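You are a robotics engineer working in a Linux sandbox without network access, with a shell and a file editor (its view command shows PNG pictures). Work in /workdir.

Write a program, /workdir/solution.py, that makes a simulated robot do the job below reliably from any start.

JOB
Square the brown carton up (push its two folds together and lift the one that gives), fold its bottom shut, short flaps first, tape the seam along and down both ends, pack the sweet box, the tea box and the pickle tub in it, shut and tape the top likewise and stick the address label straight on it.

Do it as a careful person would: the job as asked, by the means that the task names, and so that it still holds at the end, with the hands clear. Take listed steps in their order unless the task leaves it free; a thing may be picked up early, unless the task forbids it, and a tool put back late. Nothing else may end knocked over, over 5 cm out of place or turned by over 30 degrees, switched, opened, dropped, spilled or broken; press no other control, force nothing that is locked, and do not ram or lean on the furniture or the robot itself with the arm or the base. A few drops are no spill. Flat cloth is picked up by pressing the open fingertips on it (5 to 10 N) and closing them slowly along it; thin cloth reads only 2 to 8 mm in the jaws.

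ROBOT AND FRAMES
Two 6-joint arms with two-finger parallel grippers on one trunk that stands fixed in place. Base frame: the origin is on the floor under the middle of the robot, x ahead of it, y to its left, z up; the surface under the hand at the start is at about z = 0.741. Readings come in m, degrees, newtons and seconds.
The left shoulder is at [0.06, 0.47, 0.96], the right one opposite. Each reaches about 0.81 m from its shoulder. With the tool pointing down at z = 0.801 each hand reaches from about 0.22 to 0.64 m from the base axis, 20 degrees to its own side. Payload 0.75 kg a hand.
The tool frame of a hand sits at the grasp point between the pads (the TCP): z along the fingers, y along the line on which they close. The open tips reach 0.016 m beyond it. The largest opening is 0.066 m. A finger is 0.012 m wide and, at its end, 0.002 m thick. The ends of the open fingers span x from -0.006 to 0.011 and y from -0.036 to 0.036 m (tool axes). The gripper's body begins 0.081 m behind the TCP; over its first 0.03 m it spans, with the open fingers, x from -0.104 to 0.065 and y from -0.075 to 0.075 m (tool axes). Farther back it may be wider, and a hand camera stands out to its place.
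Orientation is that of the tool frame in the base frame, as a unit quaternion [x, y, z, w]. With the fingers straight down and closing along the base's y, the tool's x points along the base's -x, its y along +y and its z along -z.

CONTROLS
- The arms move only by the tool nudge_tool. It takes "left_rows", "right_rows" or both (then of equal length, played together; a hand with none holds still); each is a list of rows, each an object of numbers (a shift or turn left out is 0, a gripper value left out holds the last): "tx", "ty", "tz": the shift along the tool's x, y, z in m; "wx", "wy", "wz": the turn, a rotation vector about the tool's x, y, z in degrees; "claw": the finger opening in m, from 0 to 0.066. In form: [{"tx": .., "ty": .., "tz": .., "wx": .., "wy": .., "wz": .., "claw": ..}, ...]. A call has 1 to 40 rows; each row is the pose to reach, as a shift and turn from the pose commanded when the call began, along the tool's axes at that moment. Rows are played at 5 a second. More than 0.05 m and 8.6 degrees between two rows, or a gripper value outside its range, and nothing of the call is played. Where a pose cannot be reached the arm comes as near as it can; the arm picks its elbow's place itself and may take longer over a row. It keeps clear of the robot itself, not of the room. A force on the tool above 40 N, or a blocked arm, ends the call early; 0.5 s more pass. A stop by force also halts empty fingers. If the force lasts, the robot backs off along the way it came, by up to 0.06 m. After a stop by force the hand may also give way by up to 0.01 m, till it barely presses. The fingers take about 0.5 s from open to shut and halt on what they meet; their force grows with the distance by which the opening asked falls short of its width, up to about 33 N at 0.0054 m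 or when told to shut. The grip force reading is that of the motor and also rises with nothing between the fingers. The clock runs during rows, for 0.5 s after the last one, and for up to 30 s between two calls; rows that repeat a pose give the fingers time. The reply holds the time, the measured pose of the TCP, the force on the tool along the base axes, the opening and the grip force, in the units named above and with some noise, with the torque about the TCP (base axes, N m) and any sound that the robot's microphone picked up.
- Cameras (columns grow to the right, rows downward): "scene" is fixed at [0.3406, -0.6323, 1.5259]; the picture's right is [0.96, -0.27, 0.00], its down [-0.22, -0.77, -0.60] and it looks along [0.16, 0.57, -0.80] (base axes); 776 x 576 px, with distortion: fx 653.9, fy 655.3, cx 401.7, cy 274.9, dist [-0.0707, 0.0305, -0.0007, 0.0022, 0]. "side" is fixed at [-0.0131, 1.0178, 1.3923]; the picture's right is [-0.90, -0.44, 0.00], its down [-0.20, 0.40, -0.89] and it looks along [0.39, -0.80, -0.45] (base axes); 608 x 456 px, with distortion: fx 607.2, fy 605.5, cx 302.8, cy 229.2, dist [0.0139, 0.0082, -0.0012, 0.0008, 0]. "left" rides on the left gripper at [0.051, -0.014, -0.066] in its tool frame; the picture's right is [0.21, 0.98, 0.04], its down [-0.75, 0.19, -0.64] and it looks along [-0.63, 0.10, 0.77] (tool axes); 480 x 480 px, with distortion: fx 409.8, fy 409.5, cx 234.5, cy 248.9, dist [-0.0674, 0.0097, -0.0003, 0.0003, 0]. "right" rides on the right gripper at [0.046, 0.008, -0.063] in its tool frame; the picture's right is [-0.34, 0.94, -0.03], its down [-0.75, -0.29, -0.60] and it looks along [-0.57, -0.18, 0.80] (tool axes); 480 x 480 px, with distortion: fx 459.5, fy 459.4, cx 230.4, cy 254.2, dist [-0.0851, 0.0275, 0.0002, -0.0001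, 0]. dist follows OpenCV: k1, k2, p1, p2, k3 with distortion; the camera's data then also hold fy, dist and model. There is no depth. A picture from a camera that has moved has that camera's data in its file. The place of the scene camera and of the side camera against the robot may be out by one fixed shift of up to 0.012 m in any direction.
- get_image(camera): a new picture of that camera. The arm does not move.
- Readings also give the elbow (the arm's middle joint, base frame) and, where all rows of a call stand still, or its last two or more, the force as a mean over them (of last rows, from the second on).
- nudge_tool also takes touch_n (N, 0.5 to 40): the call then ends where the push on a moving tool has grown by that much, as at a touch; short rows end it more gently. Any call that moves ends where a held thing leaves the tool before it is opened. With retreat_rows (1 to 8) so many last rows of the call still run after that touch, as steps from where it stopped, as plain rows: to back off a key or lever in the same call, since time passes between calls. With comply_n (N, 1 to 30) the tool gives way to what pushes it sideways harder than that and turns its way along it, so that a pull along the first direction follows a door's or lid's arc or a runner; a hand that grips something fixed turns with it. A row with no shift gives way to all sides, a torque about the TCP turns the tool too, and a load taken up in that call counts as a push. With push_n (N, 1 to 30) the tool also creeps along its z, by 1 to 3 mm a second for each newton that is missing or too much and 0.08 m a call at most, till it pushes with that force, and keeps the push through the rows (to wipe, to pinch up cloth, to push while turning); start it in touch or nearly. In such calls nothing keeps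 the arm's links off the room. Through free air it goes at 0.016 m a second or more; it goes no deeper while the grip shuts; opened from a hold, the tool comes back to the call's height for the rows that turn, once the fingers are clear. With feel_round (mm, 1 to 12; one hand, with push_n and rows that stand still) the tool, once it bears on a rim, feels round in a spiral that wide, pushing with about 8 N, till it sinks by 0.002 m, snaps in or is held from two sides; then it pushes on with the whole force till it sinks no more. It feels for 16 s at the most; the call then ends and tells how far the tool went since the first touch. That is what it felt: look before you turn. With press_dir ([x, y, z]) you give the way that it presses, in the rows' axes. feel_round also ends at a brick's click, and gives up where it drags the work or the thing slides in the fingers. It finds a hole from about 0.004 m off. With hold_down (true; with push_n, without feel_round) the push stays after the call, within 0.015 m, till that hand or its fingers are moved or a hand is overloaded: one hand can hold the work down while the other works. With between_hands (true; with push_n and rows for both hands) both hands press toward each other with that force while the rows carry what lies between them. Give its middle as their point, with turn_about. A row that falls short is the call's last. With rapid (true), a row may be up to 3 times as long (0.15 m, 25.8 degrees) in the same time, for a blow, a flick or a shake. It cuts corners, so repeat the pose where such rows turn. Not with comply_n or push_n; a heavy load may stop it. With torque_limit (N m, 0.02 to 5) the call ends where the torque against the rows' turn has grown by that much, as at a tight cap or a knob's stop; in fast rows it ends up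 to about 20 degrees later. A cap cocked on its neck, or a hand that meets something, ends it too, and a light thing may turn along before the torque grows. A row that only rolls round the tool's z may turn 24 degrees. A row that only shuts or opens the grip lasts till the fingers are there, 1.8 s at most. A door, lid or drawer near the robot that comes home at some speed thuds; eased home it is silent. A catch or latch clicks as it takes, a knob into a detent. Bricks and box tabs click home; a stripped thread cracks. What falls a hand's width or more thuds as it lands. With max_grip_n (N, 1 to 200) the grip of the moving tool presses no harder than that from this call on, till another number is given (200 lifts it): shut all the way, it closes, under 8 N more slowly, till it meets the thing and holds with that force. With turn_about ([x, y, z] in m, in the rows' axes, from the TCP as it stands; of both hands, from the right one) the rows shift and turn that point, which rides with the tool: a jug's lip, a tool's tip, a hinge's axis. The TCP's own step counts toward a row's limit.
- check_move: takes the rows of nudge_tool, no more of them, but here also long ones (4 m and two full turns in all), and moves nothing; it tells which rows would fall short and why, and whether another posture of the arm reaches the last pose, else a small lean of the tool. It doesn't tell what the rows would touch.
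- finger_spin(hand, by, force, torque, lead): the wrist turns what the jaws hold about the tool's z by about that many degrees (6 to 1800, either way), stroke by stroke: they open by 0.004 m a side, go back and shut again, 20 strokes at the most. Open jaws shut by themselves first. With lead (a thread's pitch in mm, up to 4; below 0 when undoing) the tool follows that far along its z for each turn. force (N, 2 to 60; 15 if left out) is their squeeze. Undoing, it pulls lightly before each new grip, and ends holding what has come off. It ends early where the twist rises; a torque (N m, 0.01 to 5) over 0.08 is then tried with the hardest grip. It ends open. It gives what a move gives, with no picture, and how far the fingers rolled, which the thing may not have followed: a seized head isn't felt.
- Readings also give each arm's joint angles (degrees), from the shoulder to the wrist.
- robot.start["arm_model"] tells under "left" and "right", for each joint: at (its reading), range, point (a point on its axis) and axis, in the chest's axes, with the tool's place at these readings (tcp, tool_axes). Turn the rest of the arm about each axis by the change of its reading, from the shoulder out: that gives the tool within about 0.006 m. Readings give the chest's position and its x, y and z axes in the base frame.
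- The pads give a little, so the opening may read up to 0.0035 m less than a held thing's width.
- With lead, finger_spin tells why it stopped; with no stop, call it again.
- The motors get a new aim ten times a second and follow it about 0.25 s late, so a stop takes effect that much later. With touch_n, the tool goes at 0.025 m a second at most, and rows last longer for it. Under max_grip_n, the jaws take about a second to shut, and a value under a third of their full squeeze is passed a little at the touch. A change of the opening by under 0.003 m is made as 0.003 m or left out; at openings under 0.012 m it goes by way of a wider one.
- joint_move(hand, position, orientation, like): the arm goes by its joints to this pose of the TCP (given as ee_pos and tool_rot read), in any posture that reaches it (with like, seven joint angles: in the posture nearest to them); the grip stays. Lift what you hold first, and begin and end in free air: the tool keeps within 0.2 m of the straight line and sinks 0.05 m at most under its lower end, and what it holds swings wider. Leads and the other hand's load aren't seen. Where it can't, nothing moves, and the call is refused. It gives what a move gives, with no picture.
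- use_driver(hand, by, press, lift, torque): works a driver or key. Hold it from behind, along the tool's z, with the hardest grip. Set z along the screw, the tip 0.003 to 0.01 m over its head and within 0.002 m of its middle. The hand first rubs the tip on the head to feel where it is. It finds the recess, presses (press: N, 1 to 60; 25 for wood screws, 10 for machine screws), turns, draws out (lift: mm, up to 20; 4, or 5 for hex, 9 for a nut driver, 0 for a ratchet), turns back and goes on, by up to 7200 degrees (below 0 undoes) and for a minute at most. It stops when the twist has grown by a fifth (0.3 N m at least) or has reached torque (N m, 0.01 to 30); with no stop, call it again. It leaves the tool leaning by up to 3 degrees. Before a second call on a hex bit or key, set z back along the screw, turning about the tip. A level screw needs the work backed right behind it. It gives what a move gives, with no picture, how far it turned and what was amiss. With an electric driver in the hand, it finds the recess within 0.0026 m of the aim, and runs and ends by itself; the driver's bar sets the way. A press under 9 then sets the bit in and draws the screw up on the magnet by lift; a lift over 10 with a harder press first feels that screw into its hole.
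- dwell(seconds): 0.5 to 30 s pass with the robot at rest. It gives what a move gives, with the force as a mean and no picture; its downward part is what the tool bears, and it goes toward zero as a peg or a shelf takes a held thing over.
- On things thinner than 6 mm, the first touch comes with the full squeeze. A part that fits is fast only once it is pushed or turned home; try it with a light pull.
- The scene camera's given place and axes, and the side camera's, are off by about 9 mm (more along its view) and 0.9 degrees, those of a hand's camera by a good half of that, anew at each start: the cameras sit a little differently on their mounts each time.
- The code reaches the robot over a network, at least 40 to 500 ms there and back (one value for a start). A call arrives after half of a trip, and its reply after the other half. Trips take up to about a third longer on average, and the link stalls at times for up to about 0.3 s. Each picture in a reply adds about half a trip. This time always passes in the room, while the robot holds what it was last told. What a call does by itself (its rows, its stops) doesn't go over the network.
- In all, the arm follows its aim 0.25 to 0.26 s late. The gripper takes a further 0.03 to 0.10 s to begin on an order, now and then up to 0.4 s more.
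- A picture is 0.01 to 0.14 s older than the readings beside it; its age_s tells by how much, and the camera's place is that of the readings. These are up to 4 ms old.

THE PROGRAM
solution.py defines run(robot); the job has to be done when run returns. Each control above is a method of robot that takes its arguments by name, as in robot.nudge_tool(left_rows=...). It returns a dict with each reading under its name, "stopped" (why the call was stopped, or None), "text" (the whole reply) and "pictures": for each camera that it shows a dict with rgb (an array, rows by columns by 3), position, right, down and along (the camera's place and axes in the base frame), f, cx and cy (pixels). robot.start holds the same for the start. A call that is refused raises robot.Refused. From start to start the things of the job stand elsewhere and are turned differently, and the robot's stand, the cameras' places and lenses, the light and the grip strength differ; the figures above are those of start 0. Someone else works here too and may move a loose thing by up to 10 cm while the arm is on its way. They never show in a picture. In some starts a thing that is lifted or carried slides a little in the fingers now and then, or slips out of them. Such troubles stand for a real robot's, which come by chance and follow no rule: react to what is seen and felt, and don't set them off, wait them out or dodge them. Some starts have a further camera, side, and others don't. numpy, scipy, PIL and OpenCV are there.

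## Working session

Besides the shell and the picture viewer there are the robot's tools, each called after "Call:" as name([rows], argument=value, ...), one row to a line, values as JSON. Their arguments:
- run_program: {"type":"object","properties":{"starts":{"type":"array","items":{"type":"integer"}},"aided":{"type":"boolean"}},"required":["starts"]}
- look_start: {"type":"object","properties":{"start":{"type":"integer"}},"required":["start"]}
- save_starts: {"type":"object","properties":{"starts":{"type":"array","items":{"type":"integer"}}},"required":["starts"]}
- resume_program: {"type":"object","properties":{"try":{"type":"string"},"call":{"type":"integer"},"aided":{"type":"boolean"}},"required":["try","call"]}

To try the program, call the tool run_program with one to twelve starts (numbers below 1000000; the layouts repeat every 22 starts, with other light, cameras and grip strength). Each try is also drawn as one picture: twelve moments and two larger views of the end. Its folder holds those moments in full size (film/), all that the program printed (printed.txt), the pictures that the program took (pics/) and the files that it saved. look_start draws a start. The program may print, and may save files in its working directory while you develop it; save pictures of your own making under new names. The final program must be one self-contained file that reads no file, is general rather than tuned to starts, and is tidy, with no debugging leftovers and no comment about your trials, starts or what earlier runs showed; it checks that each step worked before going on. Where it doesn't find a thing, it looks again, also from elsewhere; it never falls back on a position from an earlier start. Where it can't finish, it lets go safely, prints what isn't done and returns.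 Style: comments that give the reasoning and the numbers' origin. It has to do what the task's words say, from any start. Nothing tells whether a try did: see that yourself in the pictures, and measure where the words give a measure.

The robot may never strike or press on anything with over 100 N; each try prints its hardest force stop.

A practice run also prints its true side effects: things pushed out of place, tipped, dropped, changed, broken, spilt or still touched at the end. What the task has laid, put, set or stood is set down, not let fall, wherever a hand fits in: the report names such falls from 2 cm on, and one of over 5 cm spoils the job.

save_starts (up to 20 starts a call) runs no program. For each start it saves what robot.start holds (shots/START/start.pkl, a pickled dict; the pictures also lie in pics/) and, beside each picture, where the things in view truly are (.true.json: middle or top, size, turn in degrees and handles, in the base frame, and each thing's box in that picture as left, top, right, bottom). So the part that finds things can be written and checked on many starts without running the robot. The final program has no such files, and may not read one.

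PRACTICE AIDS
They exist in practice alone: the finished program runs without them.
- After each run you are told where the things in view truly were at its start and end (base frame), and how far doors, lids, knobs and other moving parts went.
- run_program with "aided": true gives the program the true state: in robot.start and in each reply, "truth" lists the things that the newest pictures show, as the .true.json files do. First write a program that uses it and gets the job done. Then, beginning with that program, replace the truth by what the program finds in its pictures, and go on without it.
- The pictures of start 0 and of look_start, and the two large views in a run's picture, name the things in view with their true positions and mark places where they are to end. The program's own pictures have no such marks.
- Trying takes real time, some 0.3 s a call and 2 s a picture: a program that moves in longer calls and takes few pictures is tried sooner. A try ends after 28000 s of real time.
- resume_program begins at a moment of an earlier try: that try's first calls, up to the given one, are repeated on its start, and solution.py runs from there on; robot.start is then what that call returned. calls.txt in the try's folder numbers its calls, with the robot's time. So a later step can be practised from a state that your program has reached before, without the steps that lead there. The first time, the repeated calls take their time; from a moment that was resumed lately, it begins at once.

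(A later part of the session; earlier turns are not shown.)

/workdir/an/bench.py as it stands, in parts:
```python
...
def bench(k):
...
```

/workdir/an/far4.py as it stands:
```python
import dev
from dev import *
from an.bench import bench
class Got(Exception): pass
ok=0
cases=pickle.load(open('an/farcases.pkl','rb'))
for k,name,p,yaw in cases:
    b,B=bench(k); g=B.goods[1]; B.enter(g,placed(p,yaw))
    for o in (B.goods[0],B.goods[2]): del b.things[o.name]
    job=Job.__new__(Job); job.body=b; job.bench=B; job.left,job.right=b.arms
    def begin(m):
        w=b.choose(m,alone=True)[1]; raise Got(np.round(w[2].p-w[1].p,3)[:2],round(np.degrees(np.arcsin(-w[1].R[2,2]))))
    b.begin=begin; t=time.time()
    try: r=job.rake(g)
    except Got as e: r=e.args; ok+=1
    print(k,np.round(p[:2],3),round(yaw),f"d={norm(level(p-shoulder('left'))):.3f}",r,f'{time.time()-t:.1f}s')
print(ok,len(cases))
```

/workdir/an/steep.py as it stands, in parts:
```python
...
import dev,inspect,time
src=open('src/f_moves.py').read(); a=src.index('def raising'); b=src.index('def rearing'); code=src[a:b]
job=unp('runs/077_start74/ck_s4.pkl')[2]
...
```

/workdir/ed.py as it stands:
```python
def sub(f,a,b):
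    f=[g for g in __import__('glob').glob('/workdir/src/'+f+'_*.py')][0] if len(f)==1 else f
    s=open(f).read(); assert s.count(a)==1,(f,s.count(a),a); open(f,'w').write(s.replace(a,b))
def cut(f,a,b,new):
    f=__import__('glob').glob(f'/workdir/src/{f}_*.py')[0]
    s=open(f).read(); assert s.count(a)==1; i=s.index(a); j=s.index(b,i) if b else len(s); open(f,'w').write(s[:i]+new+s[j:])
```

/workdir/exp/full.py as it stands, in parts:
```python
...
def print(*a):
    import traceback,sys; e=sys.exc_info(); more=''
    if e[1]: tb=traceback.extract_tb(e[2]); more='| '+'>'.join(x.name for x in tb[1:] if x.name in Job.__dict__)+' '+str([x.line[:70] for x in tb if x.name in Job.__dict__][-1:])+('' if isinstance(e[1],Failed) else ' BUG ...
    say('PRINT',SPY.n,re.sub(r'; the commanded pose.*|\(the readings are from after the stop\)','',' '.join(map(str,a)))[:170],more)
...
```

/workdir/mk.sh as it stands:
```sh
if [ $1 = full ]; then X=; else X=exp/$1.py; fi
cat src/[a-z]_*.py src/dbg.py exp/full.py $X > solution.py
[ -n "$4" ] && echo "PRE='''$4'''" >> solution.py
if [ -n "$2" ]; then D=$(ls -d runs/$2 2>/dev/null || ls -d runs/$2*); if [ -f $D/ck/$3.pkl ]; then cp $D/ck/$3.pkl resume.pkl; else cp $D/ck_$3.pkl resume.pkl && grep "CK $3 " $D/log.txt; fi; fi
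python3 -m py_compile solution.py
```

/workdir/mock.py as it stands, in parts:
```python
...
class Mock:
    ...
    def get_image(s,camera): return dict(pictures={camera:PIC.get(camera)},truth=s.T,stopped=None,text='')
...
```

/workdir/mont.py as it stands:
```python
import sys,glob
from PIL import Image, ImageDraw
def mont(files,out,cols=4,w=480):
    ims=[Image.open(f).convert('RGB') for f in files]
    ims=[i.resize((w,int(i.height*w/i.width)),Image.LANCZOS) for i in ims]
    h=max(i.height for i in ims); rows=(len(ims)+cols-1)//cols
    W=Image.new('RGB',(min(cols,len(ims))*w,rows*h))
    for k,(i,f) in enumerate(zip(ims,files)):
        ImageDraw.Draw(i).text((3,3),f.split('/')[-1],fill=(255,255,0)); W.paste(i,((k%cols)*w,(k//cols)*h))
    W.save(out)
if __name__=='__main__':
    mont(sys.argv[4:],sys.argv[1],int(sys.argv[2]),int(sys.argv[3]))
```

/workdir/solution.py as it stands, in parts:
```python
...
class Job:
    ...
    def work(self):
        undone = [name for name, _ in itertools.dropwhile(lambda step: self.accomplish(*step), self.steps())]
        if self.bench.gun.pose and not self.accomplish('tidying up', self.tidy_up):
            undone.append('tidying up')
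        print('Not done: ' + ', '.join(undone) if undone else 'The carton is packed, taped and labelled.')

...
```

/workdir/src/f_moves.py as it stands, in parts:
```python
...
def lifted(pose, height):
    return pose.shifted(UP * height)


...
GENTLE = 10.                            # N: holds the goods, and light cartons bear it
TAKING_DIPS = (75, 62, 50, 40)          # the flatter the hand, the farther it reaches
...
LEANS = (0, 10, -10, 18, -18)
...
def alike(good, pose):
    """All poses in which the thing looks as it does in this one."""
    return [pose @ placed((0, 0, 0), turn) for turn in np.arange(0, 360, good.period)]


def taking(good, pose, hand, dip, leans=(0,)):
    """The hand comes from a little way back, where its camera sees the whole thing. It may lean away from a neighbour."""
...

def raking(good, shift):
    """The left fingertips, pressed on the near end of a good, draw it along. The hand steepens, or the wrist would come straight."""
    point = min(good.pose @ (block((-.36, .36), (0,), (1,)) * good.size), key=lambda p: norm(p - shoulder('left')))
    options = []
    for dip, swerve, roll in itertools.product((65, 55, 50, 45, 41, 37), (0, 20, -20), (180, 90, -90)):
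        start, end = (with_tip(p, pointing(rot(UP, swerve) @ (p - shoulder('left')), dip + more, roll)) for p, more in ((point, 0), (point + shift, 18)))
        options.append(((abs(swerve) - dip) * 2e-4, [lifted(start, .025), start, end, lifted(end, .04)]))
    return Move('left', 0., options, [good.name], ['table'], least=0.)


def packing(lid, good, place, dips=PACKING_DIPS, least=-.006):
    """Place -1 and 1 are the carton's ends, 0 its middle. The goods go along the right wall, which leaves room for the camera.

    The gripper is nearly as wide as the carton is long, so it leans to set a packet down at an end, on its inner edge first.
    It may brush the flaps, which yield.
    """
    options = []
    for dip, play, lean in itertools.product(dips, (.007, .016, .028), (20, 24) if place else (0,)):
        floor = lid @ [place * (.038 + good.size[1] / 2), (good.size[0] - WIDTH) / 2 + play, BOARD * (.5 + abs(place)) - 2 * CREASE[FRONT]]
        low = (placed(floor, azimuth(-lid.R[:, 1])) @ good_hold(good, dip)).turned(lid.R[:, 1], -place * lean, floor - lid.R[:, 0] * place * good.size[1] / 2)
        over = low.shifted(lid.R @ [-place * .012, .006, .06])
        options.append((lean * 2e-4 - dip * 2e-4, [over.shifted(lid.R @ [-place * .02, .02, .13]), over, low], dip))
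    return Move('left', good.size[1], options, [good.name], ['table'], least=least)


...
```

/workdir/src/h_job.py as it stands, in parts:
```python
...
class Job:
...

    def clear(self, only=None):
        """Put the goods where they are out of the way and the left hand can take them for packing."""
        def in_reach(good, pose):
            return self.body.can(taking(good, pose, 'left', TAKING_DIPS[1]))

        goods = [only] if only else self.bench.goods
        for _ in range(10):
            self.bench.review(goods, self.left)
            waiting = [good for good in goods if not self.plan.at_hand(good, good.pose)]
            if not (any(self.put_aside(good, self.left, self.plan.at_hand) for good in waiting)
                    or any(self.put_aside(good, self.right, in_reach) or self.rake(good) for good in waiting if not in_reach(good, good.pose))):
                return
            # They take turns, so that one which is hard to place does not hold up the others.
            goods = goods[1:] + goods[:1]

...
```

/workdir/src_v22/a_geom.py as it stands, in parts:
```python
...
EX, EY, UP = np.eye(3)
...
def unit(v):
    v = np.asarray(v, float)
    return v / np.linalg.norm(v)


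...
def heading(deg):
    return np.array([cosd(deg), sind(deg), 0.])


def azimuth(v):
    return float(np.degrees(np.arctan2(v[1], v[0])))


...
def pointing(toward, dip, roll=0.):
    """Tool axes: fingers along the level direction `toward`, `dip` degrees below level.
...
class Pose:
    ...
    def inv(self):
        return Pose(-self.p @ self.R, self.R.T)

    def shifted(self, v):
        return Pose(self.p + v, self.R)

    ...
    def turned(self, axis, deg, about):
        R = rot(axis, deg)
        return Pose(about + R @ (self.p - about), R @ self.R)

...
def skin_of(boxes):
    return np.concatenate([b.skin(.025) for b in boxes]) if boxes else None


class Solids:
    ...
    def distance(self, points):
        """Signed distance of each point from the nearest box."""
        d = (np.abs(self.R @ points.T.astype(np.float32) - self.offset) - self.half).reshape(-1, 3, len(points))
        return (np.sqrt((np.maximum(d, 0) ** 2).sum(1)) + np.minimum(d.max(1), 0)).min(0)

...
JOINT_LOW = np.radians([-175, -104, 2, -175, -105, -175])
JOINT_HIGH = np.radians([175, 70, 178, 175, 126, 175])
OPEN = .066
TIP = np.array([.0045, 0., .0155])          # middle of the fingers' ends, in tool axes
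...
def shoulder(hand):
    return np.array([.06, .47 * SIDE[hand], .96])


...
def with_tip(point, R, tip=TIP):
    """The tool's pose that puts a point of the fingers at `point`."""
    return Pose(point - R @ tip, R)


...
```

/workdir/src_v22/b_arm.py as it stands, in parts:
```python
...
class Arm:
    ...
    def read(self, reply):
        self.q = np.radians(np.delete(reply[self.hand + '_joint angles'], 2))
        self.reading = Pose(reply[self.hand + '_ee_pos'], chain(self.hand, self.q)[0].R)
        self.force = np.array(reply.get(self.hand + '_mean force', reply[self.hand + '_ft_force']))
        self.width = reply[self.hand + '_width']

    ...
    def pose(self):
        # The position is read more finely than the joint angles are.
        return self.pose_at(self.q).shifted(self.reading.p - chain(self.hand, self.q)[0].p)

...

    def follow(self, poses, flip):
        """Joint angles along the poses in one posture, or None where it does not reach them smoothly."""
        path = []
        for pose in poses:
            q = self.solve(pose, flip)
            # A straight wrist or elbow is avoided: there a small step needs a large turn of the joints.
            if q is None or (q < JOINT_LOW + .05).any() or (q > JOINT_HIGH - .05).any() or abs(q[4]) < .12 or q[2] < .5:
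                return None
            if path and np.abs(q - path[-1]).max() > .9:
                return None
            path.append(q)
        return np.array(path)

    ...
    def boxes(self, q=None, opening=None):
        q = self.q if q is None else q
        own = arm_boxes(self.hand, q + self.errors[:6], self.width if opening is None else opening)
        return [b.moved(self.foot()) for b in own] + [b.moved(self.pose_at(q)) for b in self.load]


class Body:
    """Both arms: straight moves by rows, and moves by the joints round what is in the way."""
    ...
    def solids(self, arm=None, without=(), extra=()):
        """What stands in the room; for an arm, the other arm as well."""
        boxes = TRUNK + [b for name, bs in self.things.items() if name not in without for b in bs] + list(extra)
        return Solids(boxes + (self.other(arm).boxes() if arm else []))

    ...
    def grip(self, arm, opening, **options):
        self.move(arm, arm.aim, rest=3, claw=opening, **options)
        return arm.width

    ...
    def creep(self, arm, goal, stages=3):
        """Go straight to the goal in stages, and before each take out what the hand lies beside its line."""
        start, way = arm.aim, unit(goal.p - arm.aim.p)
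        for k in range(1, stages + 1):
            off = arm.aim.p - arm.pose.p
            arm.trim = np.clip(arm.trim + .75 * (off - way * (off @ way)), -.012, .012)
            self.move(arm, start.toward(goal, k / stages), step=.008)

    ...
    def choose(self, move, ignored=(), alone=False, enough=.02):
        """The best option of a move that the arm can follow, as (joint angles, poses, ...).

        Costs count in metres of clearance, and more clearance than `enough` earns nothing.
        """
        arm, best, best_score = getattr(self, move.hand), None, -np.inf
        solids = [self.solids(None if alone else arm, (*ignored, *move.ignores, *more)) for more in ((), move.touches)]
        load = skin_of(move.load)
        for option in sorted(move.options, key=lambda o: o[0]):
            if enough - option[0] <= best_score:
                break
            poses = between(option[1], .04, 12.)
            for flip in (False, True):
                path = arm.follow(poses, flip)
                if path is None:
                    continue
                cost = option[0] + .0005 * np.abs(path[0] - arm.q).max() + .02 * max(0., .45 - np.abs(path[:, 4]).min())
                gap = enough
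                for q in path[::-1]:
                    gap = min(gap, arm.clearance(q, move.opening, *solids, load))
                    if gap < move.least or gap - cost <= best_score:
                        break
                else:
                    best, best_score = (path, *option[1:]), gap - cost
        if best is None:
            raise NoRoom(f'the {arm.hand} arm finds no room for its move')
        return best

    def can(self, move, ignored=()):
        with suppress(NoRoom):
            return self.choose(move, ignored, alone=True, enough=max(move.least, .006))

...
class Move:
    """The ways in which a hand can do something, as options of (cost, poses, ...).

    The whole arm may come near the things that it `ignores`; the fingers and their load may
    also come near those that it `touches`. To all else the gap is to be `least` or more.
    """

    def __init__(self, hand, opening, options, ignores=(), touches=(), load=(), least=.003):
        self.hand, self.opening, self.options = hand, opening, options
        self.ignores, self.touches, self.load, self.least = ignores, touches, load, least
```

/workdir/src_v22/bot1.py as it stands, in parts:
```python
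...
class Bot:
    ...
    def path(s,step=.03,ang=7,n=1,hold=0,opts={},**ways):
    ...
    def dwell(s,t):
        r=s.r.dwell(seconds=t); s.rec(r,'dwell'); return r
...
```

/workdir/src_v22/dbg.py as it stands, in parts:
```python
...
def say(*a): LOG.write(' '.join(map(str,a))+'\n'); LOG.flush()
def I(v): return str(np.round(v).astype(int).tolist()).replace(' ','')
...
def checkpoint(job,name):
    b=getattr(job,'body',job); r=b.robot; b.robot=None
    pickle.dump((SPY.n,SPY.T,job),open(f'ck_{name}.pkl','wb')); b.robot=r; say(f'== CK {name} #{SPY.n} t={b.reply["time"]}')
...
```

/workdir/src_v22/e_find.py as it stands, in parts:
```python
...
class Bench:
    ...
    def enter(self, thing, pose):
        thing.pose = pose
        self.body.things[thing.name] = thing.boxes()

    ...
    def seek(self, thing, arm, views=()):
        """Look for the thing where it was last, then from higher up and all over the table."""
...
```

Call:
resume_program(try="107_start422", call=100)

```text
start 422: the program crashed; ended at 169 s after 0 calls; force stops 0; side effects: none; picture: runs/108_start422/film.png
truly, at the start (base frame, m): brown carton middle [0.538, -0.137, 0.746], turned -122.0 degrees; sweet box middle [0.375, 0.117, 0.762], turned -48.0 degrees; brown carton inside top [0.5, -0.113, 0.823], turned -122.0 degrees; tea box middle [0.613, 0.035, 0.764], turned 155.0 degrees; pickle tub middle [0.493, 0.08, 0.766], turned 138.0 degrees; address label middle [0.533, 0.231, 0.82], turned -112.0 degrees; brown carton back bottom flap middle [0.383, -0.217, 0.755], turned to 0.0 degrees (shut 90.0, open 0.0); brown carton right bottom flap middle [0.37, -0.245, 0.749], turned to -0.0 degrees (shut 90.0, open 0.0); brown carton front bottom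 flap middle [0.462, -0.09, 0.746], turned to 0.0 degrees (shut 90.0, open 0.0); brown carton left bottom flap middle [0.482, -0.066, 0.753], turned to 0.0 degrees (shut 90.0, open 0.0); brown carton back wall middle [0.458, -0.264, 0.755], turned to 178.0 degrees (shut 90.0, open 0.0); brown carton right wall middle [0.442, -0.29, 0.749], turned to 2.0 degrees (shut 90.0, open 0.0); brown carton left wall middle [0.554, -0.111, 0.753], turned to 2.0 degrees (shut 90.0, open 0.0); label feeder middle [0.557, 0.221, 0.782], turned -112.0 degrees; brown carton back top flap middle [0.534, -0.311, 0.755], turned to 0.0 degrees (shut 90.0, open 0.0); brown carton right top flap middle [0.514, -0.335, 0.749], turned to -0.0 degrees (shut 90.0, open 0.0)
truly, at the end (base frame, m): brown carton middle [0.538, -0.137, 0.746], turned -122.0 degrees; sweet box middle [0.653, 0.345, 0.762], turned -12.0 degrees; brown carton inside top [0.5, -0.113, 0.823], turned -122.0 degrees; tea box middle [0.701, 0.029, 0.764], turned 153.0 degrees; pickle tub middle [0.493, 0.08, 0.766], turned 138.0 degrees; address label middle [0.533, 0.231, 0.82], turned -112.0 degrees; brown carton left bottom flap middle [0.482, -0.066, 0.753], turned to 0.0 degrees (shut 90.0, open 0.0); brown carton front bottom flap middle [0.462, -0.09, 0.746], turned to 0.0 degrees (shut 90.0, open 0.0); brown carton back bottom flap middle [0.383, -0.217, 0.755], turned to 0.0 degrees (shut 90.0, open 0.0); brown carton left wall middle [0.554, -0.111, 0.753], turned to 2.0 degrees (shut 90.0, open 0.0); brown carton right bottom flap middle [0.37, -0.245, 0.749], turned to -0.0 degrees (shut 90.0, open 0.0); brown carton back wall middle [0.458, -0.264, 0.755], turned to 178.0 degrees (shut 90.0, open 0.0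); brown carton right wall middle [0.442, -0.29, 0.749], turned to 2.0 degrees (shut 90.0, open 0.0); brown carton left top flap middle [0.626, -0.157, 0.753], turned to 0.0 degrees (shut 90.0, open 0.0); brown carton front top flap middle [0.613, -0.184, 0.746], turned to 0.0 degrees (shut 90.0, open 0.0); brown carton back top flap middle [0.534, -0.311, 0.755], turned to 0.0 degrees (shut 90.0, open 0.0)
truly, parts that move: brown carton back bottom flap turns from 90 (shut) to 0 (open) degrees: 0 at the start, 0 to 0 on the way, 0 at the end; brown carton right bottom flap turns from 90 (shut) to 0 (open) degrees: -0 at the start, -0 to -0 on the way, -0 at the end; brown carton front bottom flap turns from 90 (shut) to 0 (open) degrees: 0 at the start, 0 to 0 on the way, 0 at the end; brown carton left bottom flap turns from 90 (shut) to 0 (open) degrees: 0 at the start, 0 to 0 on the way, 0 at the end; brown carton back wall turns from 90 (shut) to 0 (open) degrees: 178 at the start, 178 to 178 on the way, 178 at the end; brown carton right wall turns from 90 (shut) to 0 (open) degrees: 2 at the start, 2 to 2 on the way, 2 at the end; brown carton left wall turns from 90 (shut) to 0 (open) degrees: 2 at the start, 2 to 2 on the way, 2 at the end; brown carton back top flap turns from 90 (shut) to 0 (open) degrees: 0 at the start, 0 to 0 on the way, 0 at the end
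Traceback (most recent call last):
  File "solution.py", line 3066, in run
    Job(robot).work()
    ~~~^^^^^^^
  File "solution.py", line 2198, in __init__
    self.bench = Bench(self.body)
                 ~~~~~^^^^^^^^^^^
  File "solution.py", line 1255, in __init__
    self.body, self.sight, self.height, self.carton = body, Sight(body), TABLE, None
                                                            ~~~~~^^^^^^
  File "solution.py", line 1096, in __init__
    self.mounts = {arm: arm.reading.inv() @ told_pose(body.reply['pictures'][arm.hand]) for arm in body.arms}
                                                      ~~~~~~~~~~~~~~~~~~~~~~^^^^^^^^^^
KeyError: 'left'
```

```bash
cd /workdir && cat > exp/shim.py <<'E'


def run(robot):
    pics = {c: robot.get_image(camera=c)['pictures'][c] for c in ('left', 'right', 'scene')}
    robot.start = {**robot.dwell(seconds=.5), 'pictures': pics}
    Job(robot).work()
E
cat src/[a-z]_*.py exp/shim.py > solution.py
```

```text
(no output)
```

Call:
resume_program(try="107_start422", call=100)

```text
start 422: the program ran to its end; ended at 1467 s after 715 calls; force stops 0; side effects: none; picture: runs/109_start422/film.png
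truly, at the start (base frame, m): brown carton middle [0.538, -0.137, 0.746], turned -122.0 degrees; sweet box middle [0.375, 0.117, 0.762], turned -48.0 degrees; brown carton inside top [0.5, -0.113, 0.823], turned -122.0 degrees; tea box middle [0.613, 0.035, 0.764], turned 155.0 degrees; pickle tub middle [0.493, 0.08, 0.766], turned 138.0 degrees; address label middle [0.533, 0.231, 0.82], turned -112.0 degrees; brown carton back bottom flap middle [0.383, -0.217, 0.755], turned to 0.0 degrees (shut 90.0, open 0.0); brown carton right bottom flap middle [0.37, -0.245, 0.749], turned to -0.0 degrees (shut 90.0, open 0.0); brown carton front bottom flap middle [0.462, -0.09, 0.746], turned to 0.0 degrees (shut 90.0, open 0.0); brown carton left bottom flap middle [0.482, -0.066, 0.753], turned to 0.0 degrees (shut 90.0, open 0.0); brown carton back wall middle [0.458, -0.264, 0.755], turned to 178.0 degrees (shut 90.0, open 0.0); brown carton right wall middle [0.442, -0.29, 0.749], turned to 2.0 degrees (shut 90.0, open 0.0); brown carton left wall middle [0.554, -0.111, 0.753], turned to 2.0 degrees (shut 90.0, open 0.0); label feeder middle [0.557, 0.221, 0.782], turned -112.0 degrees; brown carton back top flap middle [0.534, -0.311, 0.755], turned to 0.0 degrees (shut 90.0, open 0.0); brown carton right top flap middle [0.514, -0.335, 0.749], turned to -0.0 degrees (shut 90.0, open 0.0)
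truly, at the end (base frame, m): brown carton middle [0.414, -0.112, 0.797], turned 145.0 degrees; sweet box middle [0.505, -0.096, 0.769], turned -120.0 degrees; brown carton inside top [0.457, -0.049, 0.752], turned 145.0 degrees; tea box middle [0.377, -0.028, 0.771], turned -125.0 degrees; pickle tub middle [0.437, -0.074, 0.769], turned 67.0 degrees; address label middle [0.474, -0.019, 0.85], turned -124.0 degrees
truly, parts that move: brown carton back bottom flap turns from 90 (shut) to 0 (open) degrees: 0 at the start, -24.9 to 90.3 on the way, 90 at the end; brown carton right bottom flap turns from 90 (shut) to 0 (open) degrees: -0 at the start, -0 to 107.1 on the way, 89.7 at the end; brown carton front bottom flap turns from 90 (shut) to 0 (open) degrees: 0 at the start, -1.1 to 90.3 on the way, 90 at the end; brown carton left bottom flap turns from 90 (shut) to 0 (open) degrees: 0 at the start, -0.6 to 117.9 on the way, 89.7 at the end; brown carton back wall turns from 90 (shut) to 0 (open) degrees: 178 at the start, 45 to 178 on the way, 92.5 at the end; brown carton right wall turns from 90 (shut) to 0 (open) degrees: 2 at the start, 2 to 135 on the way, 87.5 at the end; brown carton left wall turns from 90 (shut) to 0 (open) degrees: 2 at the start, 2 to 135 on the way, 87.5 at the end; brown carton back top flap turns from 90 (shut) to 0 (open) degrees: 0 at the start, -89.2 to 90.5 on the way, 90.3 at the end
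The carton is packed, taped and labelled.
```

```bash
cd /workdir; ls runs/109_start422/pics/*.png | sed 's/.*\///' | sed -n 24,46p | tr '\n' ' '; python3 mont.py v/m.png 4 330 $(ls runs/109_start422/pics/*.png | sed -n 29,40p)
```

```text
186_left.png 189_left.png 192_left.png 193_scene.png 196_left.png 199_left.png 215_scene.png 227_left.png 228_scene.png 229_scene.png 241_left.png 242_scene.png 243_scene.png 255_left.png 256_scene.png 257_scene.png 269_left.png 270_scene.png 271_scene.png 285_left.png 286_scene.png 287_scene.png 299_left.png 
```

View /workdir/v/m.png

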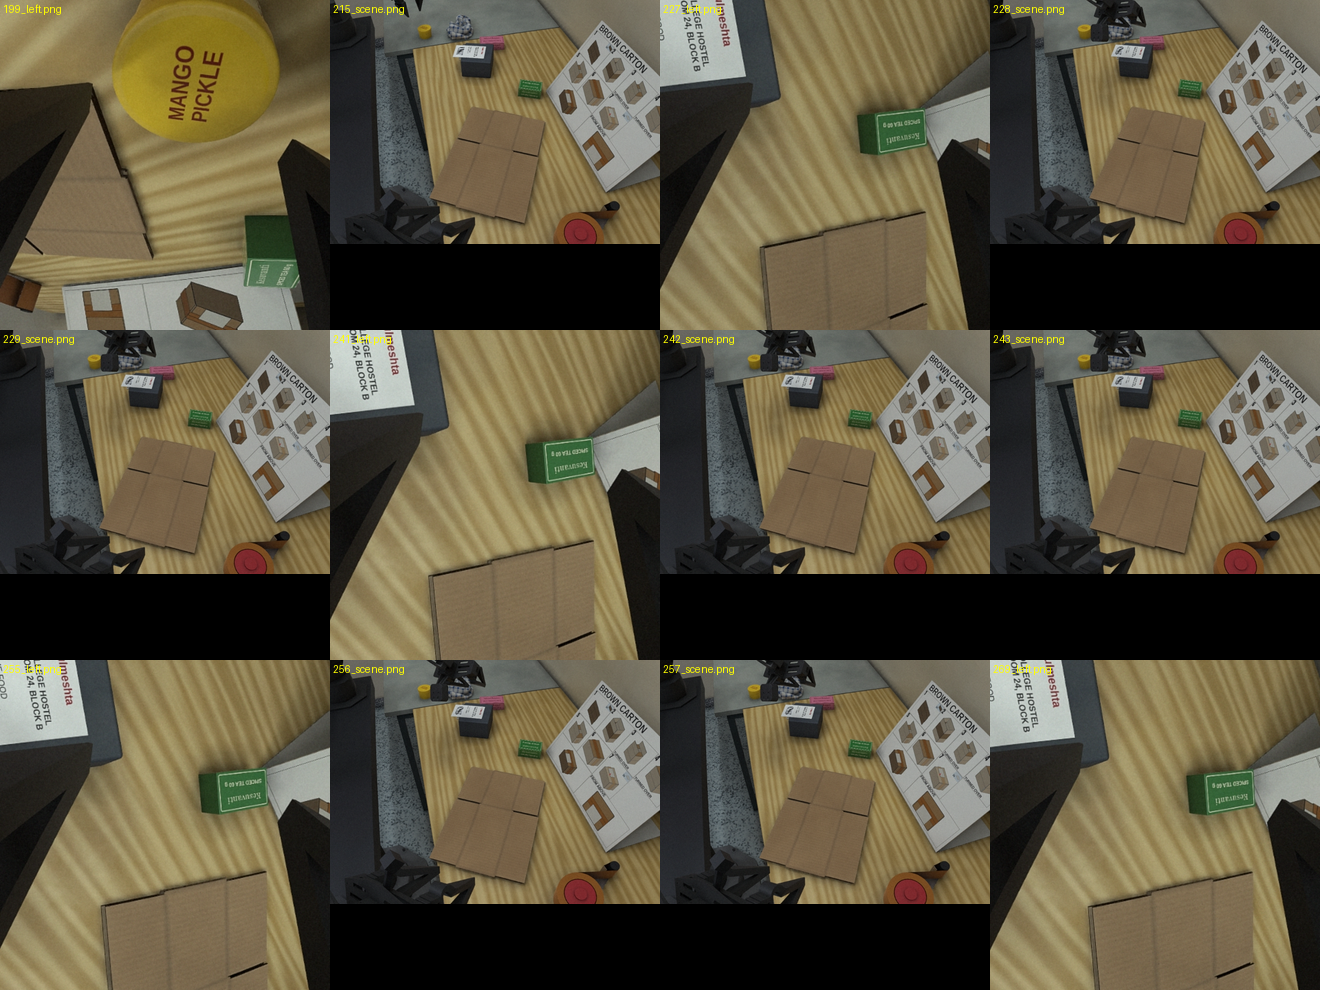

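```bash
cd /workdir && ls runs/109_start422/pics/*.png | sed 's/.*\///' | sed -n 41,70p | tr '\n' ' '; cat > /tmp/gp.py <<'E'
import glob,cv2,numpy as np,sys
for f in sorted(glob.glob('/workdir/runs/109_start422/pics/*scene.png')):
    n=int(f.split('/')[-1].split('_')[0])
    if 190<n<420:
        im=cv2.imread(f).astype(float); m=(im[...,1]>1.35*im[...,2])&(im[...,1]>1.35*im[...,0])&(im[...,1]>30)
        y,x=np.nonzero(m); print(n,len(x),np.round([np.median(x),np.median(y)]) if len(x) else '',end='; ')
E
python3 /tmp/gp.py; cat exp/full.py | head -70
```

```text
270_scene.png 271_scene.png 285_left.png 286_scene.png 287_scene.png 299_left.png 300_scene.png 301_scene.png 313_left.png 314_scene.png 315_scene.png 318_left.png 319_scene.png 322_left.png 325_left.png 341_scene.png 354_right.png 355_scene.png 374_left.png 377_right.png 378_scene.png 401_left.png 402_scene.png 407_left.png 408_scene.png 417_left.png 418_scene.png 423_left.png 429_right.png 430_scene.png 193 1671 [471. 208.]; 215 1664 [470. 208.]; 228 1656 [470. 208.]; 229 1673 [470. 208.]; 242 1660 [470. 208.]; 243 1679 [470. 208.]; 256 1673 [470. 208.]; 257 1676 [470. 208.]; 270 1667 [472. 209.]; 271 1684 [472. 209.]; 286 1676 [472. 209.]; 287 1657 [472. 208.]; 300 1225 [435. 188.]; 301 1229 [435. 188.]; 314 1784 [416. 207.]; 315 1789 [416. 207.]; 319 1773 [416. 207.]; 341 939 [315.  14.]; 355 936 [315.  14.]; 378 927 [315.  14.]; 402 930 [315.  14.]; 408 930 [315.  14.]; 418 930 [315.  14.]; 
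MAKE=Job
STOP=None; PRE=''
def truth_carton(T):
    T={n[13:]:t for n,t in T.items() if n.startswith('brown carton')}; N=('front','right','back','left')
    w=next((90+f*(T[f'{n} wall']['now']-90) for n,f in(('left',1),('right',1),('back',-1)) if f'{n} wall' in T),None)
    if w is None: return None
    c=Carton(Pose(),w); A=[];B=[]
    for k,n in enumerate(N):
        t=T.get(n+' wall' if k else '')
        if t: A.append(c.wall(k).p); B.append(t['centre'])
        for e,en in((-1,'bottom'),(1,'top')):
            t=T.get(f'{n} {en} flap'); c.flaps[k,e]=t['now'] if t else np.nan
            if t: A.append(c.flap_box(k,e).pose.p); B.append(t['centre'])
    A,B=np.array(A),np.array(B); R=Rotation.align_vectors(B-B.mean(0),A-A.mean(0))[0].as_matrix()
    c.pose=Pose(B.mean(0)-R@A.mean(0),R); return c
def merged(views):
    T={}
    for v in views: T.update(v.truth)
    return T
_picture=Sight.picture
def picture(self,arm=None):
    v=_picture(self,arm); v.n=SPY.n; v.truth=dict(SPY.now); return v
Sight.picture=picture
def gauge(): return getattr(JOB,'G',Pose())
SHARES=[]
_polish=polish
def polish(*a,**k):
    r=_polish(*a,**k); SHARES.append(r[1]); return r
_track=Bench.track
def track(self,views,shift=.015,corners=None,flaps=None):
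    SHARES.clear(); last=self.carton; t0=time.time(); c=_track(self,views,shift,corners,flaps); t=truth_carton(merged(views))
    os.makedirs('tr',exist_ok=True); pickle.dump(([v.n for v in views],[(v.rgb,v.told,v.q,v.arm and v.arm.hand,v.focal,v.centre,v.dist,v.pose,v.robot) for v in views],last,(shift,corners,flaps),t,gauge(),c),open(f'tr/{SPY.n}.pkl','wb'))
    s=f'track #{SPY.n} v{len(views)} {time.time()-t0:.0f}s share {max(SHARES+[0]):.2f}'
    if c: s+=f' moved {I((c.middle-last.middle)*1e3)} {wrap(azimuth(c.pose.R[:,0])-azimuth(last.pose.R[:,0]),180):.0f} corner {c.corner:.0f} flaps {I([c.flaps[k] for k in flaps or {}])}'
    if t:
        e=c or last; e=e.at(gauge()@e.pose); up=abs(e.pose.R[2,1])>.5
        s+=f' | ERR {I((e.middle-t.middle)*1e3)} {wrap(azimuth(e.pose.R[:,0])-azimuth(t.pose.R[:,0]),180):.1f} true corner {t.corner:.0f} tilt {np.degrees(np.arccos(min(1,abs(t.pose.R[2,1 if up else 2])))):.0f} flaps '+str([round(t.flaps[t.facing(-e.wall(k[0]).R[:,2])],0) for k in flaps or {}]).replace('.0','').replace(' ','')
    say(s); return c
Bench.track=track
def report(tag,thing,views,ok):
    t=merged(views).get({'tape gun':'red tape gun'}.get(thing.name,thing.name)); s=f'{tag} #{SPY.n} {thing.name} {ok}'
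    if t and ok and hasattr(JOB,'G'):
        p=gauge()@thing.pose; s+=f' ERR {I((p.p-t["centre"])[:2]*1e3)} {wrap(azimuth(p.R[:,0])-t["yaw"]-90*(thing.name=="address label"),thing.period):.0f}'
        if norm((p.p-t["centre"])[:2])<.004 and (thing.period<90 or abs(wrap(azimuth(p.R[:,0])-t["yaw"]-90*(thing.name=="address label"),thing.period))<3): return ok
    if hasattr(JOB,'G') or not ok: say(s)
    return ok
_spot=Bench.spot; Bench.spot=lambda s,thing,views,bar=0:_spot(s,thing,views,1) if bar else report('spot',thing,views,_spot(s,thing,views))
_confirm=Bench.confirm; Bench.confirm=lambda s,thing,view:report('confirm',thing,[view],_confirm(s,thing,view))
def main(job):
    steps=job.steps()+[('tidying up',job.tidy_up)]; exec(PRE,globals(),dict(job=job,body=job.body,bench=job.bench,left=job.left,right=job.right))
    for k in range(getattr(job,'k',0),STOP or len(steps)):
        job.k=k; checkpoint(job,f's{k}'); say('--',steps[k][0])
        if not job.accomplish(*steps[k]): say('EXC gave up'); break
        if k==0:
            t=truth_carton(SPY.T)
            if t: job.G=t.pose@job.bench.carton.pose.inv(); say('gauge',I((job.G@job.bench.carton.middle-job.bench.carton.middle)*1e3),round(azimuth(job.G.R[:,0]),1))
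            class V: truth=SPY.T
            for g in(*job.bench.goods,job.bench.gun,job.bench.label): report('survey',g,[V],True)
        if k==1: job.plan.swept=[]; say(' '.join(f'{n} {I([*s.p[:2]*1e3,azimuth(s.R[:,0])])}' for n,s in vars(job.plan).items() if isinstance(s,Pose)))
_bare=Bench.shows_bare
def shows_bare(s,views,normal,spots):
    v=_bare(s,views,normal,spots)
    if v: say('bare',SPY.n,len(views),I(normal),'False')
    return v
Bench.shows_bare=shows_bare
_roller=Bench.find_roller
def find_roller(s,view,guess):
    v=_roller(s,view,guess); say('roller',SPY.n,I(guess*1e3),'False' if v is None else I((v-guess)*1e3)); return v
Bench.find_roller=find_roller
```

```bash
cd /workdir && cat > exp/rake.py <<'E'

STOP=3
_begin0=begin
def begin(robot,make):
    if not os.path.exists('/workdir/resume.pkl'):
        pics = {c: robot.get_image(camera=c)['pictures'][c] for c in ('left', 'right', 'scene')}
        robot.start = {**robot.dwell(seconds=.5), 'pictures': pics, 'time':0}
        job=_begin0(robot,make); SPY.n=104; return job
    return _begin0(robot,make)
class Enough(BaseException): pass
_move=Body.move
def move(self,arm,poses,**k):
    import sys
    if sys._getframe(1).f_code.co_name!='rake': return _move(self,arm,poses,**k)
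    L=sys._getframe(1).f_locals; g=L['good']
    for p in (poses if isinstance(poses,list) else [poses]):
        _move(self,arm,p,**k); self.robot.get_image(camera='scene'); self.robot.get_image(camera='left')
        say('rk',SPY.n,'tip in box',I(g.pose.inv()@(arm.pose@TIP)*1e3),'aim',I(g.pose.inv()@(arm.aim@TIP)*1e3),'size',I(g.size*1e3),'trim',I(arm.trim*1e3),'F',I(arm.force),'q',I(np.degrees(arm.q)),'true',I(np.array(SPY.T['tea box']['centre'])*1e3),'est',I(g.pose.p*1e3))
Body.move=move
_rake=Job.rake; NR=[0]
def rake(s,g):
    NR[0]+=1
    if NR[0]>1: return False
    checkpoint(s,'rake'); return _rake(s,g)
Job.rake=rake
E
rm -f resume.pkl; sh mk.sh rake
```

```text
(no output)
```

Call:
resume_program(try="107_start422", call=100, aided=true)

```text
start 422: the program ran to its end; ended at 357 s after 116 calls; force stops 0; side effects: none; picture: runs/110_start422/film.png
truly, at the start (base frame, m): brown carton middle [0.538, -0.137, 0.746], turned -122.0 degrees; sweet box middle [0.375, 0.117, 0.762], turned -48.0 degrees; brown carton inside top [0.5, -0.113, 0.823], turned -122.0 degrees; tea box middle [0.613, 0.035, 0.764], turned 155.0 degrees; pickle tub middle [0.493, 0.08, 0.766], turned 138.0 degrees; address label middle [0.533, 0.231, 0.82], turned -112.0 degrees; brown carton back bottom flap middle [0.383, -0.217, 0.755], turned to 0.0 degrees (shut 90.0, open 0.0); brown carton right bottom flap middle [0.37, -0.245, 0.749], turned to -0.0 degrees (shut 90.0, open 0.0); brown carton front bottom flap middle [0.462, -0.09, 0.746], turned to 0.0 degrees (shut 90.0, open 0.0); brown carton left bottom flap middle [0.482, -0.066, 0.753], turned to 0.0 degrees (shut 90.0, open 0.0); brown carton back wall middle [0.458, -0.264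, 0.755], turned to 178.0 degrees (shut 90.0, open 0.0); brown carton right wall middle [0.442, -0.29, 0.749], turned to 2.0 degrees (shut 90.0, open 0.0); brown carton left wall middle [0.554, -0.111, 0.753], turned to 2.0 degrees (shut 90.0, open 0.0); label feeder middle [0.557, 0.221, 0.782], turned -112.0 degrees; brown carton back top flap middle [0.534, -0.311, 0.755], turned to 0.0 degrees (shut 90.0, open 0.0); brown carton right top flap middle [0.514, -0.335, 0.749], turned to -0.0 degrees (shut 90.0, open 0.0)
truly, at the end (base frame, m): brown carton middle [0.538, -0.137, 0.746], turned -122.0 degrees; sweet box middle [0.653, 0.345, 0.762], turned -12.0 degrees; brown carton inside top [0.5, -0.113, 0.823], turned -122.0 degrees; tea box middle [0.693, 0.034, 0.764], turned 151.0 degrees; pickle tub middle [0.393, 0.509, 0.766], turned 143.0 degrees; address label middle [0.529, 0.233, 0.82], turned -114.0 degrees; label feeder middle [0.553, 0.222, 0.782], turned -114.0 degrees; brown carton left bottom flap middle [0.482, -0.066, 0.753], turned to 0.0 degrees (shut 90.0, open 0.0); brown carton front bottom flap middle [0.462, -0.09, 0.746], turned to 0.0 degrees (shut 90.0, open 0.0); brown carton left wall middle [0.554, -0.111, 0.753], turned to 2.0 degrees (shut 90.0, open 0.0); brown carton left top flap middle [0.626, -0.157, 0.753], turned to 0.0 degrees (shut 90.0, open 0.0); brown carton front top flap middle [0.613, -0.184, 0.746], turned to 0.0 degrees (shut 90.0, open 0.0); brown carton right wall middle [0.442, -0.29, 0.749], turned to 2.0 degrees (shut 90.0, open 0.0); red tape gun middle [0.598, -0.529, 0.773], turned 48.0 degrees; brown carton right top flap middle [0.514, -0.335, 0.749], turned to -0.0 degrees (shut 90.0, open 0.0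); brown carton back wall middle [0.458, -0.264, 0.755], turned to 178.0 degrees (shut 90.0, open 0.0)
truly, parts that move: brown carton back bottom flap turns from 90 (shut) to 0 (open) degrees: 0 at the start, 0 to 0 on the way, 0 at the end; brown carton right bottom flap turns from 90 (shut) to 0 (open) degrees: -0 at the start, -0 to -0 on the way, -0 at the end; brown carton front bottom flap turns from 90 (shut) to 0 (open) degrees: 0 at the start, 0 to 0 on the way, 0 at the end; brown carton left bottom flap turns from 90 (shut) to 0 (open) degrees: 0 at the start, 0 to 0 on the way, 0 at the end; brown carton back wall turns from 90 (shut) to 0 (open) degrees: 178 at the start, 178 to 178 on the way, 178 at the end; brown carton right wall turns from 90 (shut) to 0 (open) degrees: 2 at the start, 2 to 2 on the way, 2 at the end; brown carton left wall turns from 90 (shut) to 0 (open) degrees: 2 at the start, 2 to 2 on the way, 2 at the end; brown carton back top flap turns from 90 (shut) to 0 (open) degrees: 0 at the start, 0 to 0 on the way, 0 at the end
```

```bash
cd /workdir; cat runs/110_start422/log.txt | cut -c1-250
```

```text
== CK s0 #104 t=0
-- finding the things
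CAL 6s r78 r78 r78 r73 r84 r80 l81 l76 l75 l84 l79 s86 s0 s86 s86 [-7,0,-2,12,7,-43,-2,7,3] [-1,2,-5,16,-13,-19,3,-1,0]
gauge [-5,-4,1] -0.5
== CK s1 #165 t=270.6
-- planning where to work
bottom [440,-80,-32] bend [460,-60,-65] flat [480,-160,-72] fill [420,20,5] top [460,-40,-32]
== CK s2 #165 t=270.6
-- making room
share 166 pink 1.0 49 49 
share 166 green 1.0 49 49 
share 166 yellow 1.0 49 49 
share 172 yellow 0.92 49 49 
share 187 green 1.0 49 49 
share 187 yellow 0.8 49 49 
share 187 pink 1.0 49 49 
== CK rake #187 t=323.8
REFUSED joint_move it found no way there; nothing moved
rk 197 tip in box [-29,1,41] aim [-29,0,40] size [81,50,40] trim [2,2,1] F [-8,7,4] q [36,66,46,-3,15,-85] true [701,29,764] est [704,35,743]
rk 200 tip in box [-28,2,40] aim [-37,1,17] size [81,50,40] trim [2,2,1] F [-3,2,9] q [36,66,46,-3,14,-84] true [701,29,764] est [704,35,743]
rk 203 tip in box [-138,11,19] aim [-138,13,19] size [81,50,40] trim [2,2,1] F [8,-7,-3] q [36,50,72,-2,24,-84] true [693,34,764] est [704,35,743]
rk 206 tip in box [-129,13,38] aim [-128,12,40] size [81,50,40] trim [2,2,1] F [0,0,-4] q [36,49,71,-3,24,-84] true [693,34,764] est [704,35,743]
rk 209 tip in box [-130,13,77] aim [-128,12,80] size [81,50,40] trim [2,2,1] F [0,0,-4] q [36,45,71,-2,29,-85] true [693,34,764] est [704,35,743]
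share 215 yellow 0.83 47 49 
share 215 pink 1.0 49 49 
share 215 green 1.0 49 49 
real 253
```

```bash
cd /workdir && cat > e105.py <<'E'
from ed import sub
import re
s=open('src/f_moves.py').read()
a=s.index('def raking'); b=s.index('def packing')
s=s[:a]+'''def drawing(good, shift):
    """The left fingertips pinch the upper corners of a good's end, and slide it along. The hand steepens, or the wrist would come straight."""
    corner, options = good.size * [-.5, 0, 1] + [.012, 0, -.009], []
    for same, dip, swerve, lean in itertools.product(alike(good, good.pose), (62, 52, 45, 40, 37), (0, 15, -15), (0, 12, -12)):
        if same.R[:, 0] @ unit(same.p - shoulder('left')) > .6:
            start, end = (same @ with_tip(corner, pointing(heading(swerve), dip + more, 180)).turned(EX, lean, corner) for more in (0, 15))
            way = [lifted(start, .03), start, end.shifted(shift), lifted(end.shifted(shift), .04)]
            options.append(((abs(swerve) + abs(lean)) * 5e-4 - dip * 1e-4, way))
    return Move('left', OPEN, options, [good.name], ['table'], least=0.)


'''+s[b:]
open('src/f_moves.py','w').write(s)
s=open('src/h_job.py').read().replace('raking(','drawing(')
open('src/h_job.py','w').write(s)
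E
./py e105.py; ./py an/far4.py
```

```text
4 [0.65 0.  ] 164 d=0.754 (array([-0.07,  0.06]), 44) 0.1s
4 [0.59 0.1 ] 154 d=0.651 False 3.8s
4 [0.68 0.06] 142 d=0.747 (array([-0.1,  0. ]), 41) 1.1s
4 [0.68 0.03] 168 d=0.761 (array([-0.06,  0.05]), 36) 0.1s
4 [0.65 0.1 ] 155 d=0.693 (array([-0.09, -0.03]), 63) 0.6s
4 [0.7  0.07] 160 d=0.760 (array([-0.04,  0.01]), 40) 0.7s
4 [ 0.65 -0.02] 158 d=0.768 (array([-0.07,  0.06]), 36) 0.1s
4 [0.69 0.06] 147 d=0.753 (array([-0.04,  0.01]), 45) 0.9s
4 [0.7  0.06] 148 d=0.761 (array([-0.1 , -0.01]), 40) 1.2s
4 [0.67 0.  ] 144 d=0.765 (array([-0.08,  0.06]), 39) 0.1s
4 [ 0.69 -0.03] 151 d=0.802 False 1.0s
4 [ 0.66 -0.01] 163 d=0.769 (array([-0.06,  0.05]), 36) 0.1s
4 [ 0.65 -0.01] 159 d=0.756 (array([-0.07,  0.06]), 40) 0.1s
4 [ 0.67 -0.  ] 165 d=0.769 (array([-0.06,  0.05]), 36) 0.1s
4 [0.59 0.1 ] 150 d=0.648 False 3.9s
4 [ 0.65 -0.03] 158 d=0.772 (array([-0.07,  0.06]), 33) 0.1s
4 [0.66 0.12] 161 d=0.697 False 4.8s
4 [ 0.69 -0.02] 162 d=0.798 False 1.4s
4 [0.7  0.09] 148 d=0.743 False 5.5s
4 [0.7  0.07] 164 d=0.760 (array([-0.03,  0.01]), 40) 0.5s
4 [0.59 0.1 ] 157 d=0.644 False 4.5s
4 [0.69 0.03] 152 d=0.768 (array([-0.05,  0.03]), 37) 0.2s
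4 [0.66 0.05] 152 d=0.736 (array([-0.05,  0.03]), 54) 0.3s
12 [0.77 0.24] -161 d=0.748 False 2.1s
12 [0.77 0.28] -158 d=0.734 (array([-0.09,  0.03]), 44) 0.1s
12 [0.76 0.3 ] -163 d=0.725 (array([-0.09,  0.03]), 50) 0.1s
12 [0.76 0.2 ] -164 d=0.750 False 1.6s
12 [0.77 0.27] -165 d=0.739 (array([-0.09,  0.03]), 48) 0.1s
12 [0.74 0.23] -160 d=0.719 False 2.0s
12 [0.77 0.26] -153 d=0.739 False 2.2s
12 [0.76 0.24] -167 d=0.740 False 2.3s
12 [0.74 0.26] -160 d=0.716 False 3.5s
12 [0.76 0.25] -162 d=0.729 False 3.4s
12 [0.77 0.23] -164 d=0.750 False 2.1s
4 [0.7  0.03] 153 d=0.778 False 2.1s
19 35
```

```bash
cd /workdir && cat > e106.py <<'E'
from ed import sub
sub('f','''[.012, 0, -.009], []''','''[.011, 0, -.008], []''')
sub('f','''(62, 52, 45, 40, 37), (0, 15, -15), (0, 12, -12))''','''(62, 52, 45, 40, 35), (0, 12, -12, 24, -24), (0, 18, -18))''')
sub('f','''LEANS = (0, 10, -10, 18, -18)''','''LEANS = (0, 10, -10, 18, -18, 26, -26)''')
sub('h','''sorted(range(-120, 121, 10), key=abs) for far in (.1, .08, .12, .06, .04)]''','''sorted(range(-90, 91, 15), key=abs) for far in (.1, .07, .04)]''')
E
./py e106.py; ./py an/far4.py | tail -36 | awk '/False/ || NR>=35'
```

```text
4 [0.59 0.1 ] 154 d=0.651 False 0.0s
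4 [ 0.69 -0.03] 151 d=0.802 False 0.8s
4 [0.59 0.1 ] 150 d=0.648 False 0.0s
4 [0.66 0.12] 161 d=0.697 False 2.1s
4 [ 0.69 -0.02] 162 d=0.798 False 0.8s
4 [0.59 0.1 ] 157 d=0.644 False 0.0s
12 [0.77 0.24] -161 d=0.748 False 1.1s
12 [0.76 0.3 ] -163 d=0.725 False 0.0s
12 [0.76 0.2 ] -164 d=0.750 False 0.6s
12 [0.74 0.23] -160 d=0.719 False 0.8s
12 [0.76 0.24] -167 d=0.740 False 1.2s
12 [0.74 0.26] -160 d=0.716 False 0.0s
12 [0.77 0.23] -164 d=0.750 False 1.1s
4 [0.7  0.03] 153 d=0.778 False 1.1s
21 35
```

```bash
cd /workdir && cat > e107.py <<'E'
from ed import sub
sub('b','''    def follow(self, poses, flip):''','''    def follow(self, poses, flip, spare=.05):''')
sub('b','''(q < JOINT_LOW + .05).any() or (q > JOINT_HIGH - .05).any() or abs''','''(q < JOINT_LOW + spare).any() or (q > JOINT_HIGH - spare).any() or abs''')
sub('b','''path = arm.follow(poses, flip)''','''path = arm.follow(poses, flip, move.spare)''')
sub('b','''To all else the gap is to be `least` or more.
''','''To all else the gap is to be `least` or more.
    The joints keep `spare` (rad) from their limits, which a push takes up.
''')
sub('b','''least=.003):
        self.hand, self.opening, self.options = hand, opening, options
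        self.ignores, self.touches, self.load, self.least = ignores, touches, load, least''','''least=.003, spare=.05):
        self.hand, self.opening, self.options = hand, opening, options
        self.ignores, self.touches, self.load, self.least, self.spare = ignores, touches, load, least, spare''')
sub('f','''            options.append(((abs(swerve) + abs(lean)) * 5e-4 - dip * 1e-4, way))
    return Move('left', OPEN, options, [good.name], ['table'], least=0.)''','''            options.append(((abs(swerve) + abs(lean)) * 5e-4 - dip * 1e-4, way))
    return Move('left', OPEN, options, [good.name], ['table'], least=0., spare=.015)''')
s=open('src/h_job.py').read()
a=s.index('    def rake'); b=s.index('    def clear')
s=s[:a]+'''    def draw_near(self, good):
        """Slide a good that lies too far off or too close to something to where the left hand can take it. Gives whether it has tried."""
        def in_reach(shift):
            return any(body.can(taking(good, good.pose.shifted(shift), 'left', dip, LEANS)) for dip in TAKING_DIPS)

        def will_do(shift):
            swept = [box for share in (.33, .67, 1) for box in good.boxes(good.pose.shifted(share * shift))]
            return others.distance(skin_of(swept)).min() > .003 and in_reach(shift) and in_reach(.85 * shift) and body.can(drawing(good, shift))

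        body, arm, others = self.body, self.left, self.body.solids(without=['table', good.name])
        inward = azimuth(shoulder('left') - good.pose.p)
        shifts = [far * heading(inward + turn) for turn in sorted(range(-90, 91, 15), key=abs) for far in (.1, .07, .04)]
        if in_reach(0) or (shift := next(filter(will_do, shifts), None)) is None:
            return False
        (_, start, end, away), = body.begin(drawing(good, shift))
        body.creep(arm, start, 2)
        body.grip(arm, 0., max_grip_n=GENTLE)
        body.move(arm, end, step=.008)
        body.grip(arm, OPEN, max_grip_n=200)
        body.move(arm, away)
        self.bench.enter(good, good.pose.shifted(shift))
        self.bench.seek(good, arm)
        return True

'''+s[b:].replace('self.rake(','self.draw_near(')
open('src/h_job.py','w').write(s)
E
./py e107.py; sed -i 's/job.rake/job.draw_near/' an/far4.py; ./py an/far4.py | tail -36 | awk '/False/ || NR>=35'; sed -i "s/!='rake'/!='draw_near'/; s/Job.rake/Job.draw_near/g; s/'F',I(arm.force)/'F',I(arm.force),arm.width/" exp/rake.py; sh mk.sh rake 110_start422 rake; sed -n 1,3p runs/110_start422/calls.txt; sed -n 184,192p runs/110_start422/calls.txt
```

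```text
4 [0.59 0.1 ] 154 d=0.651 False 0.0s
4 [ 0.69 -0.03] 151 d=0.802 False 0.6s
4 [0.59 0.1 ] 150 d=0.648 False 0.0s
4 [0.66 0.12] 161 d=0.697 False 1.7s
4 [ 0.69 -0.02] 162 d=0.798 False 0.8s
4 [0.59 0.1 ] 157 d=0.644 False 0.0s
12 [0.77 0.24] -161 d=0.748 False 1.3s
12 [0.76 0.3 ] -163 d=0.725 False 0.0s
12 [0.76 0.2 ] -164 d=0.750 False 0.7s
12 [0.74 0.23] -160 d=0.719 False 1.2s
12 [0.74 0.26] -160 d=0.716 False 0.0s
12 [0.77 0.23] -164 d=0.750 False 1.0s
4 [0.7  0.03] 153 d=0.778 (array([-0.06,  0.02]), 35) 0.3s
23 35
== CK rake #187 t=323.8
1 0.2 s get_image
2 0.6 s get_image
3 3.4 s joint_move
184 319.7 s nudge_tool
185 321.9 s nudge_tool
186 323.8 s nudge_tool
187 324.1 s get_image
188 326.9 s nudge_tool
189 329.7 s joint_move
190 331.7 s joint_move
191 333.5 s joint_move
192 335.1 s joint_move
```

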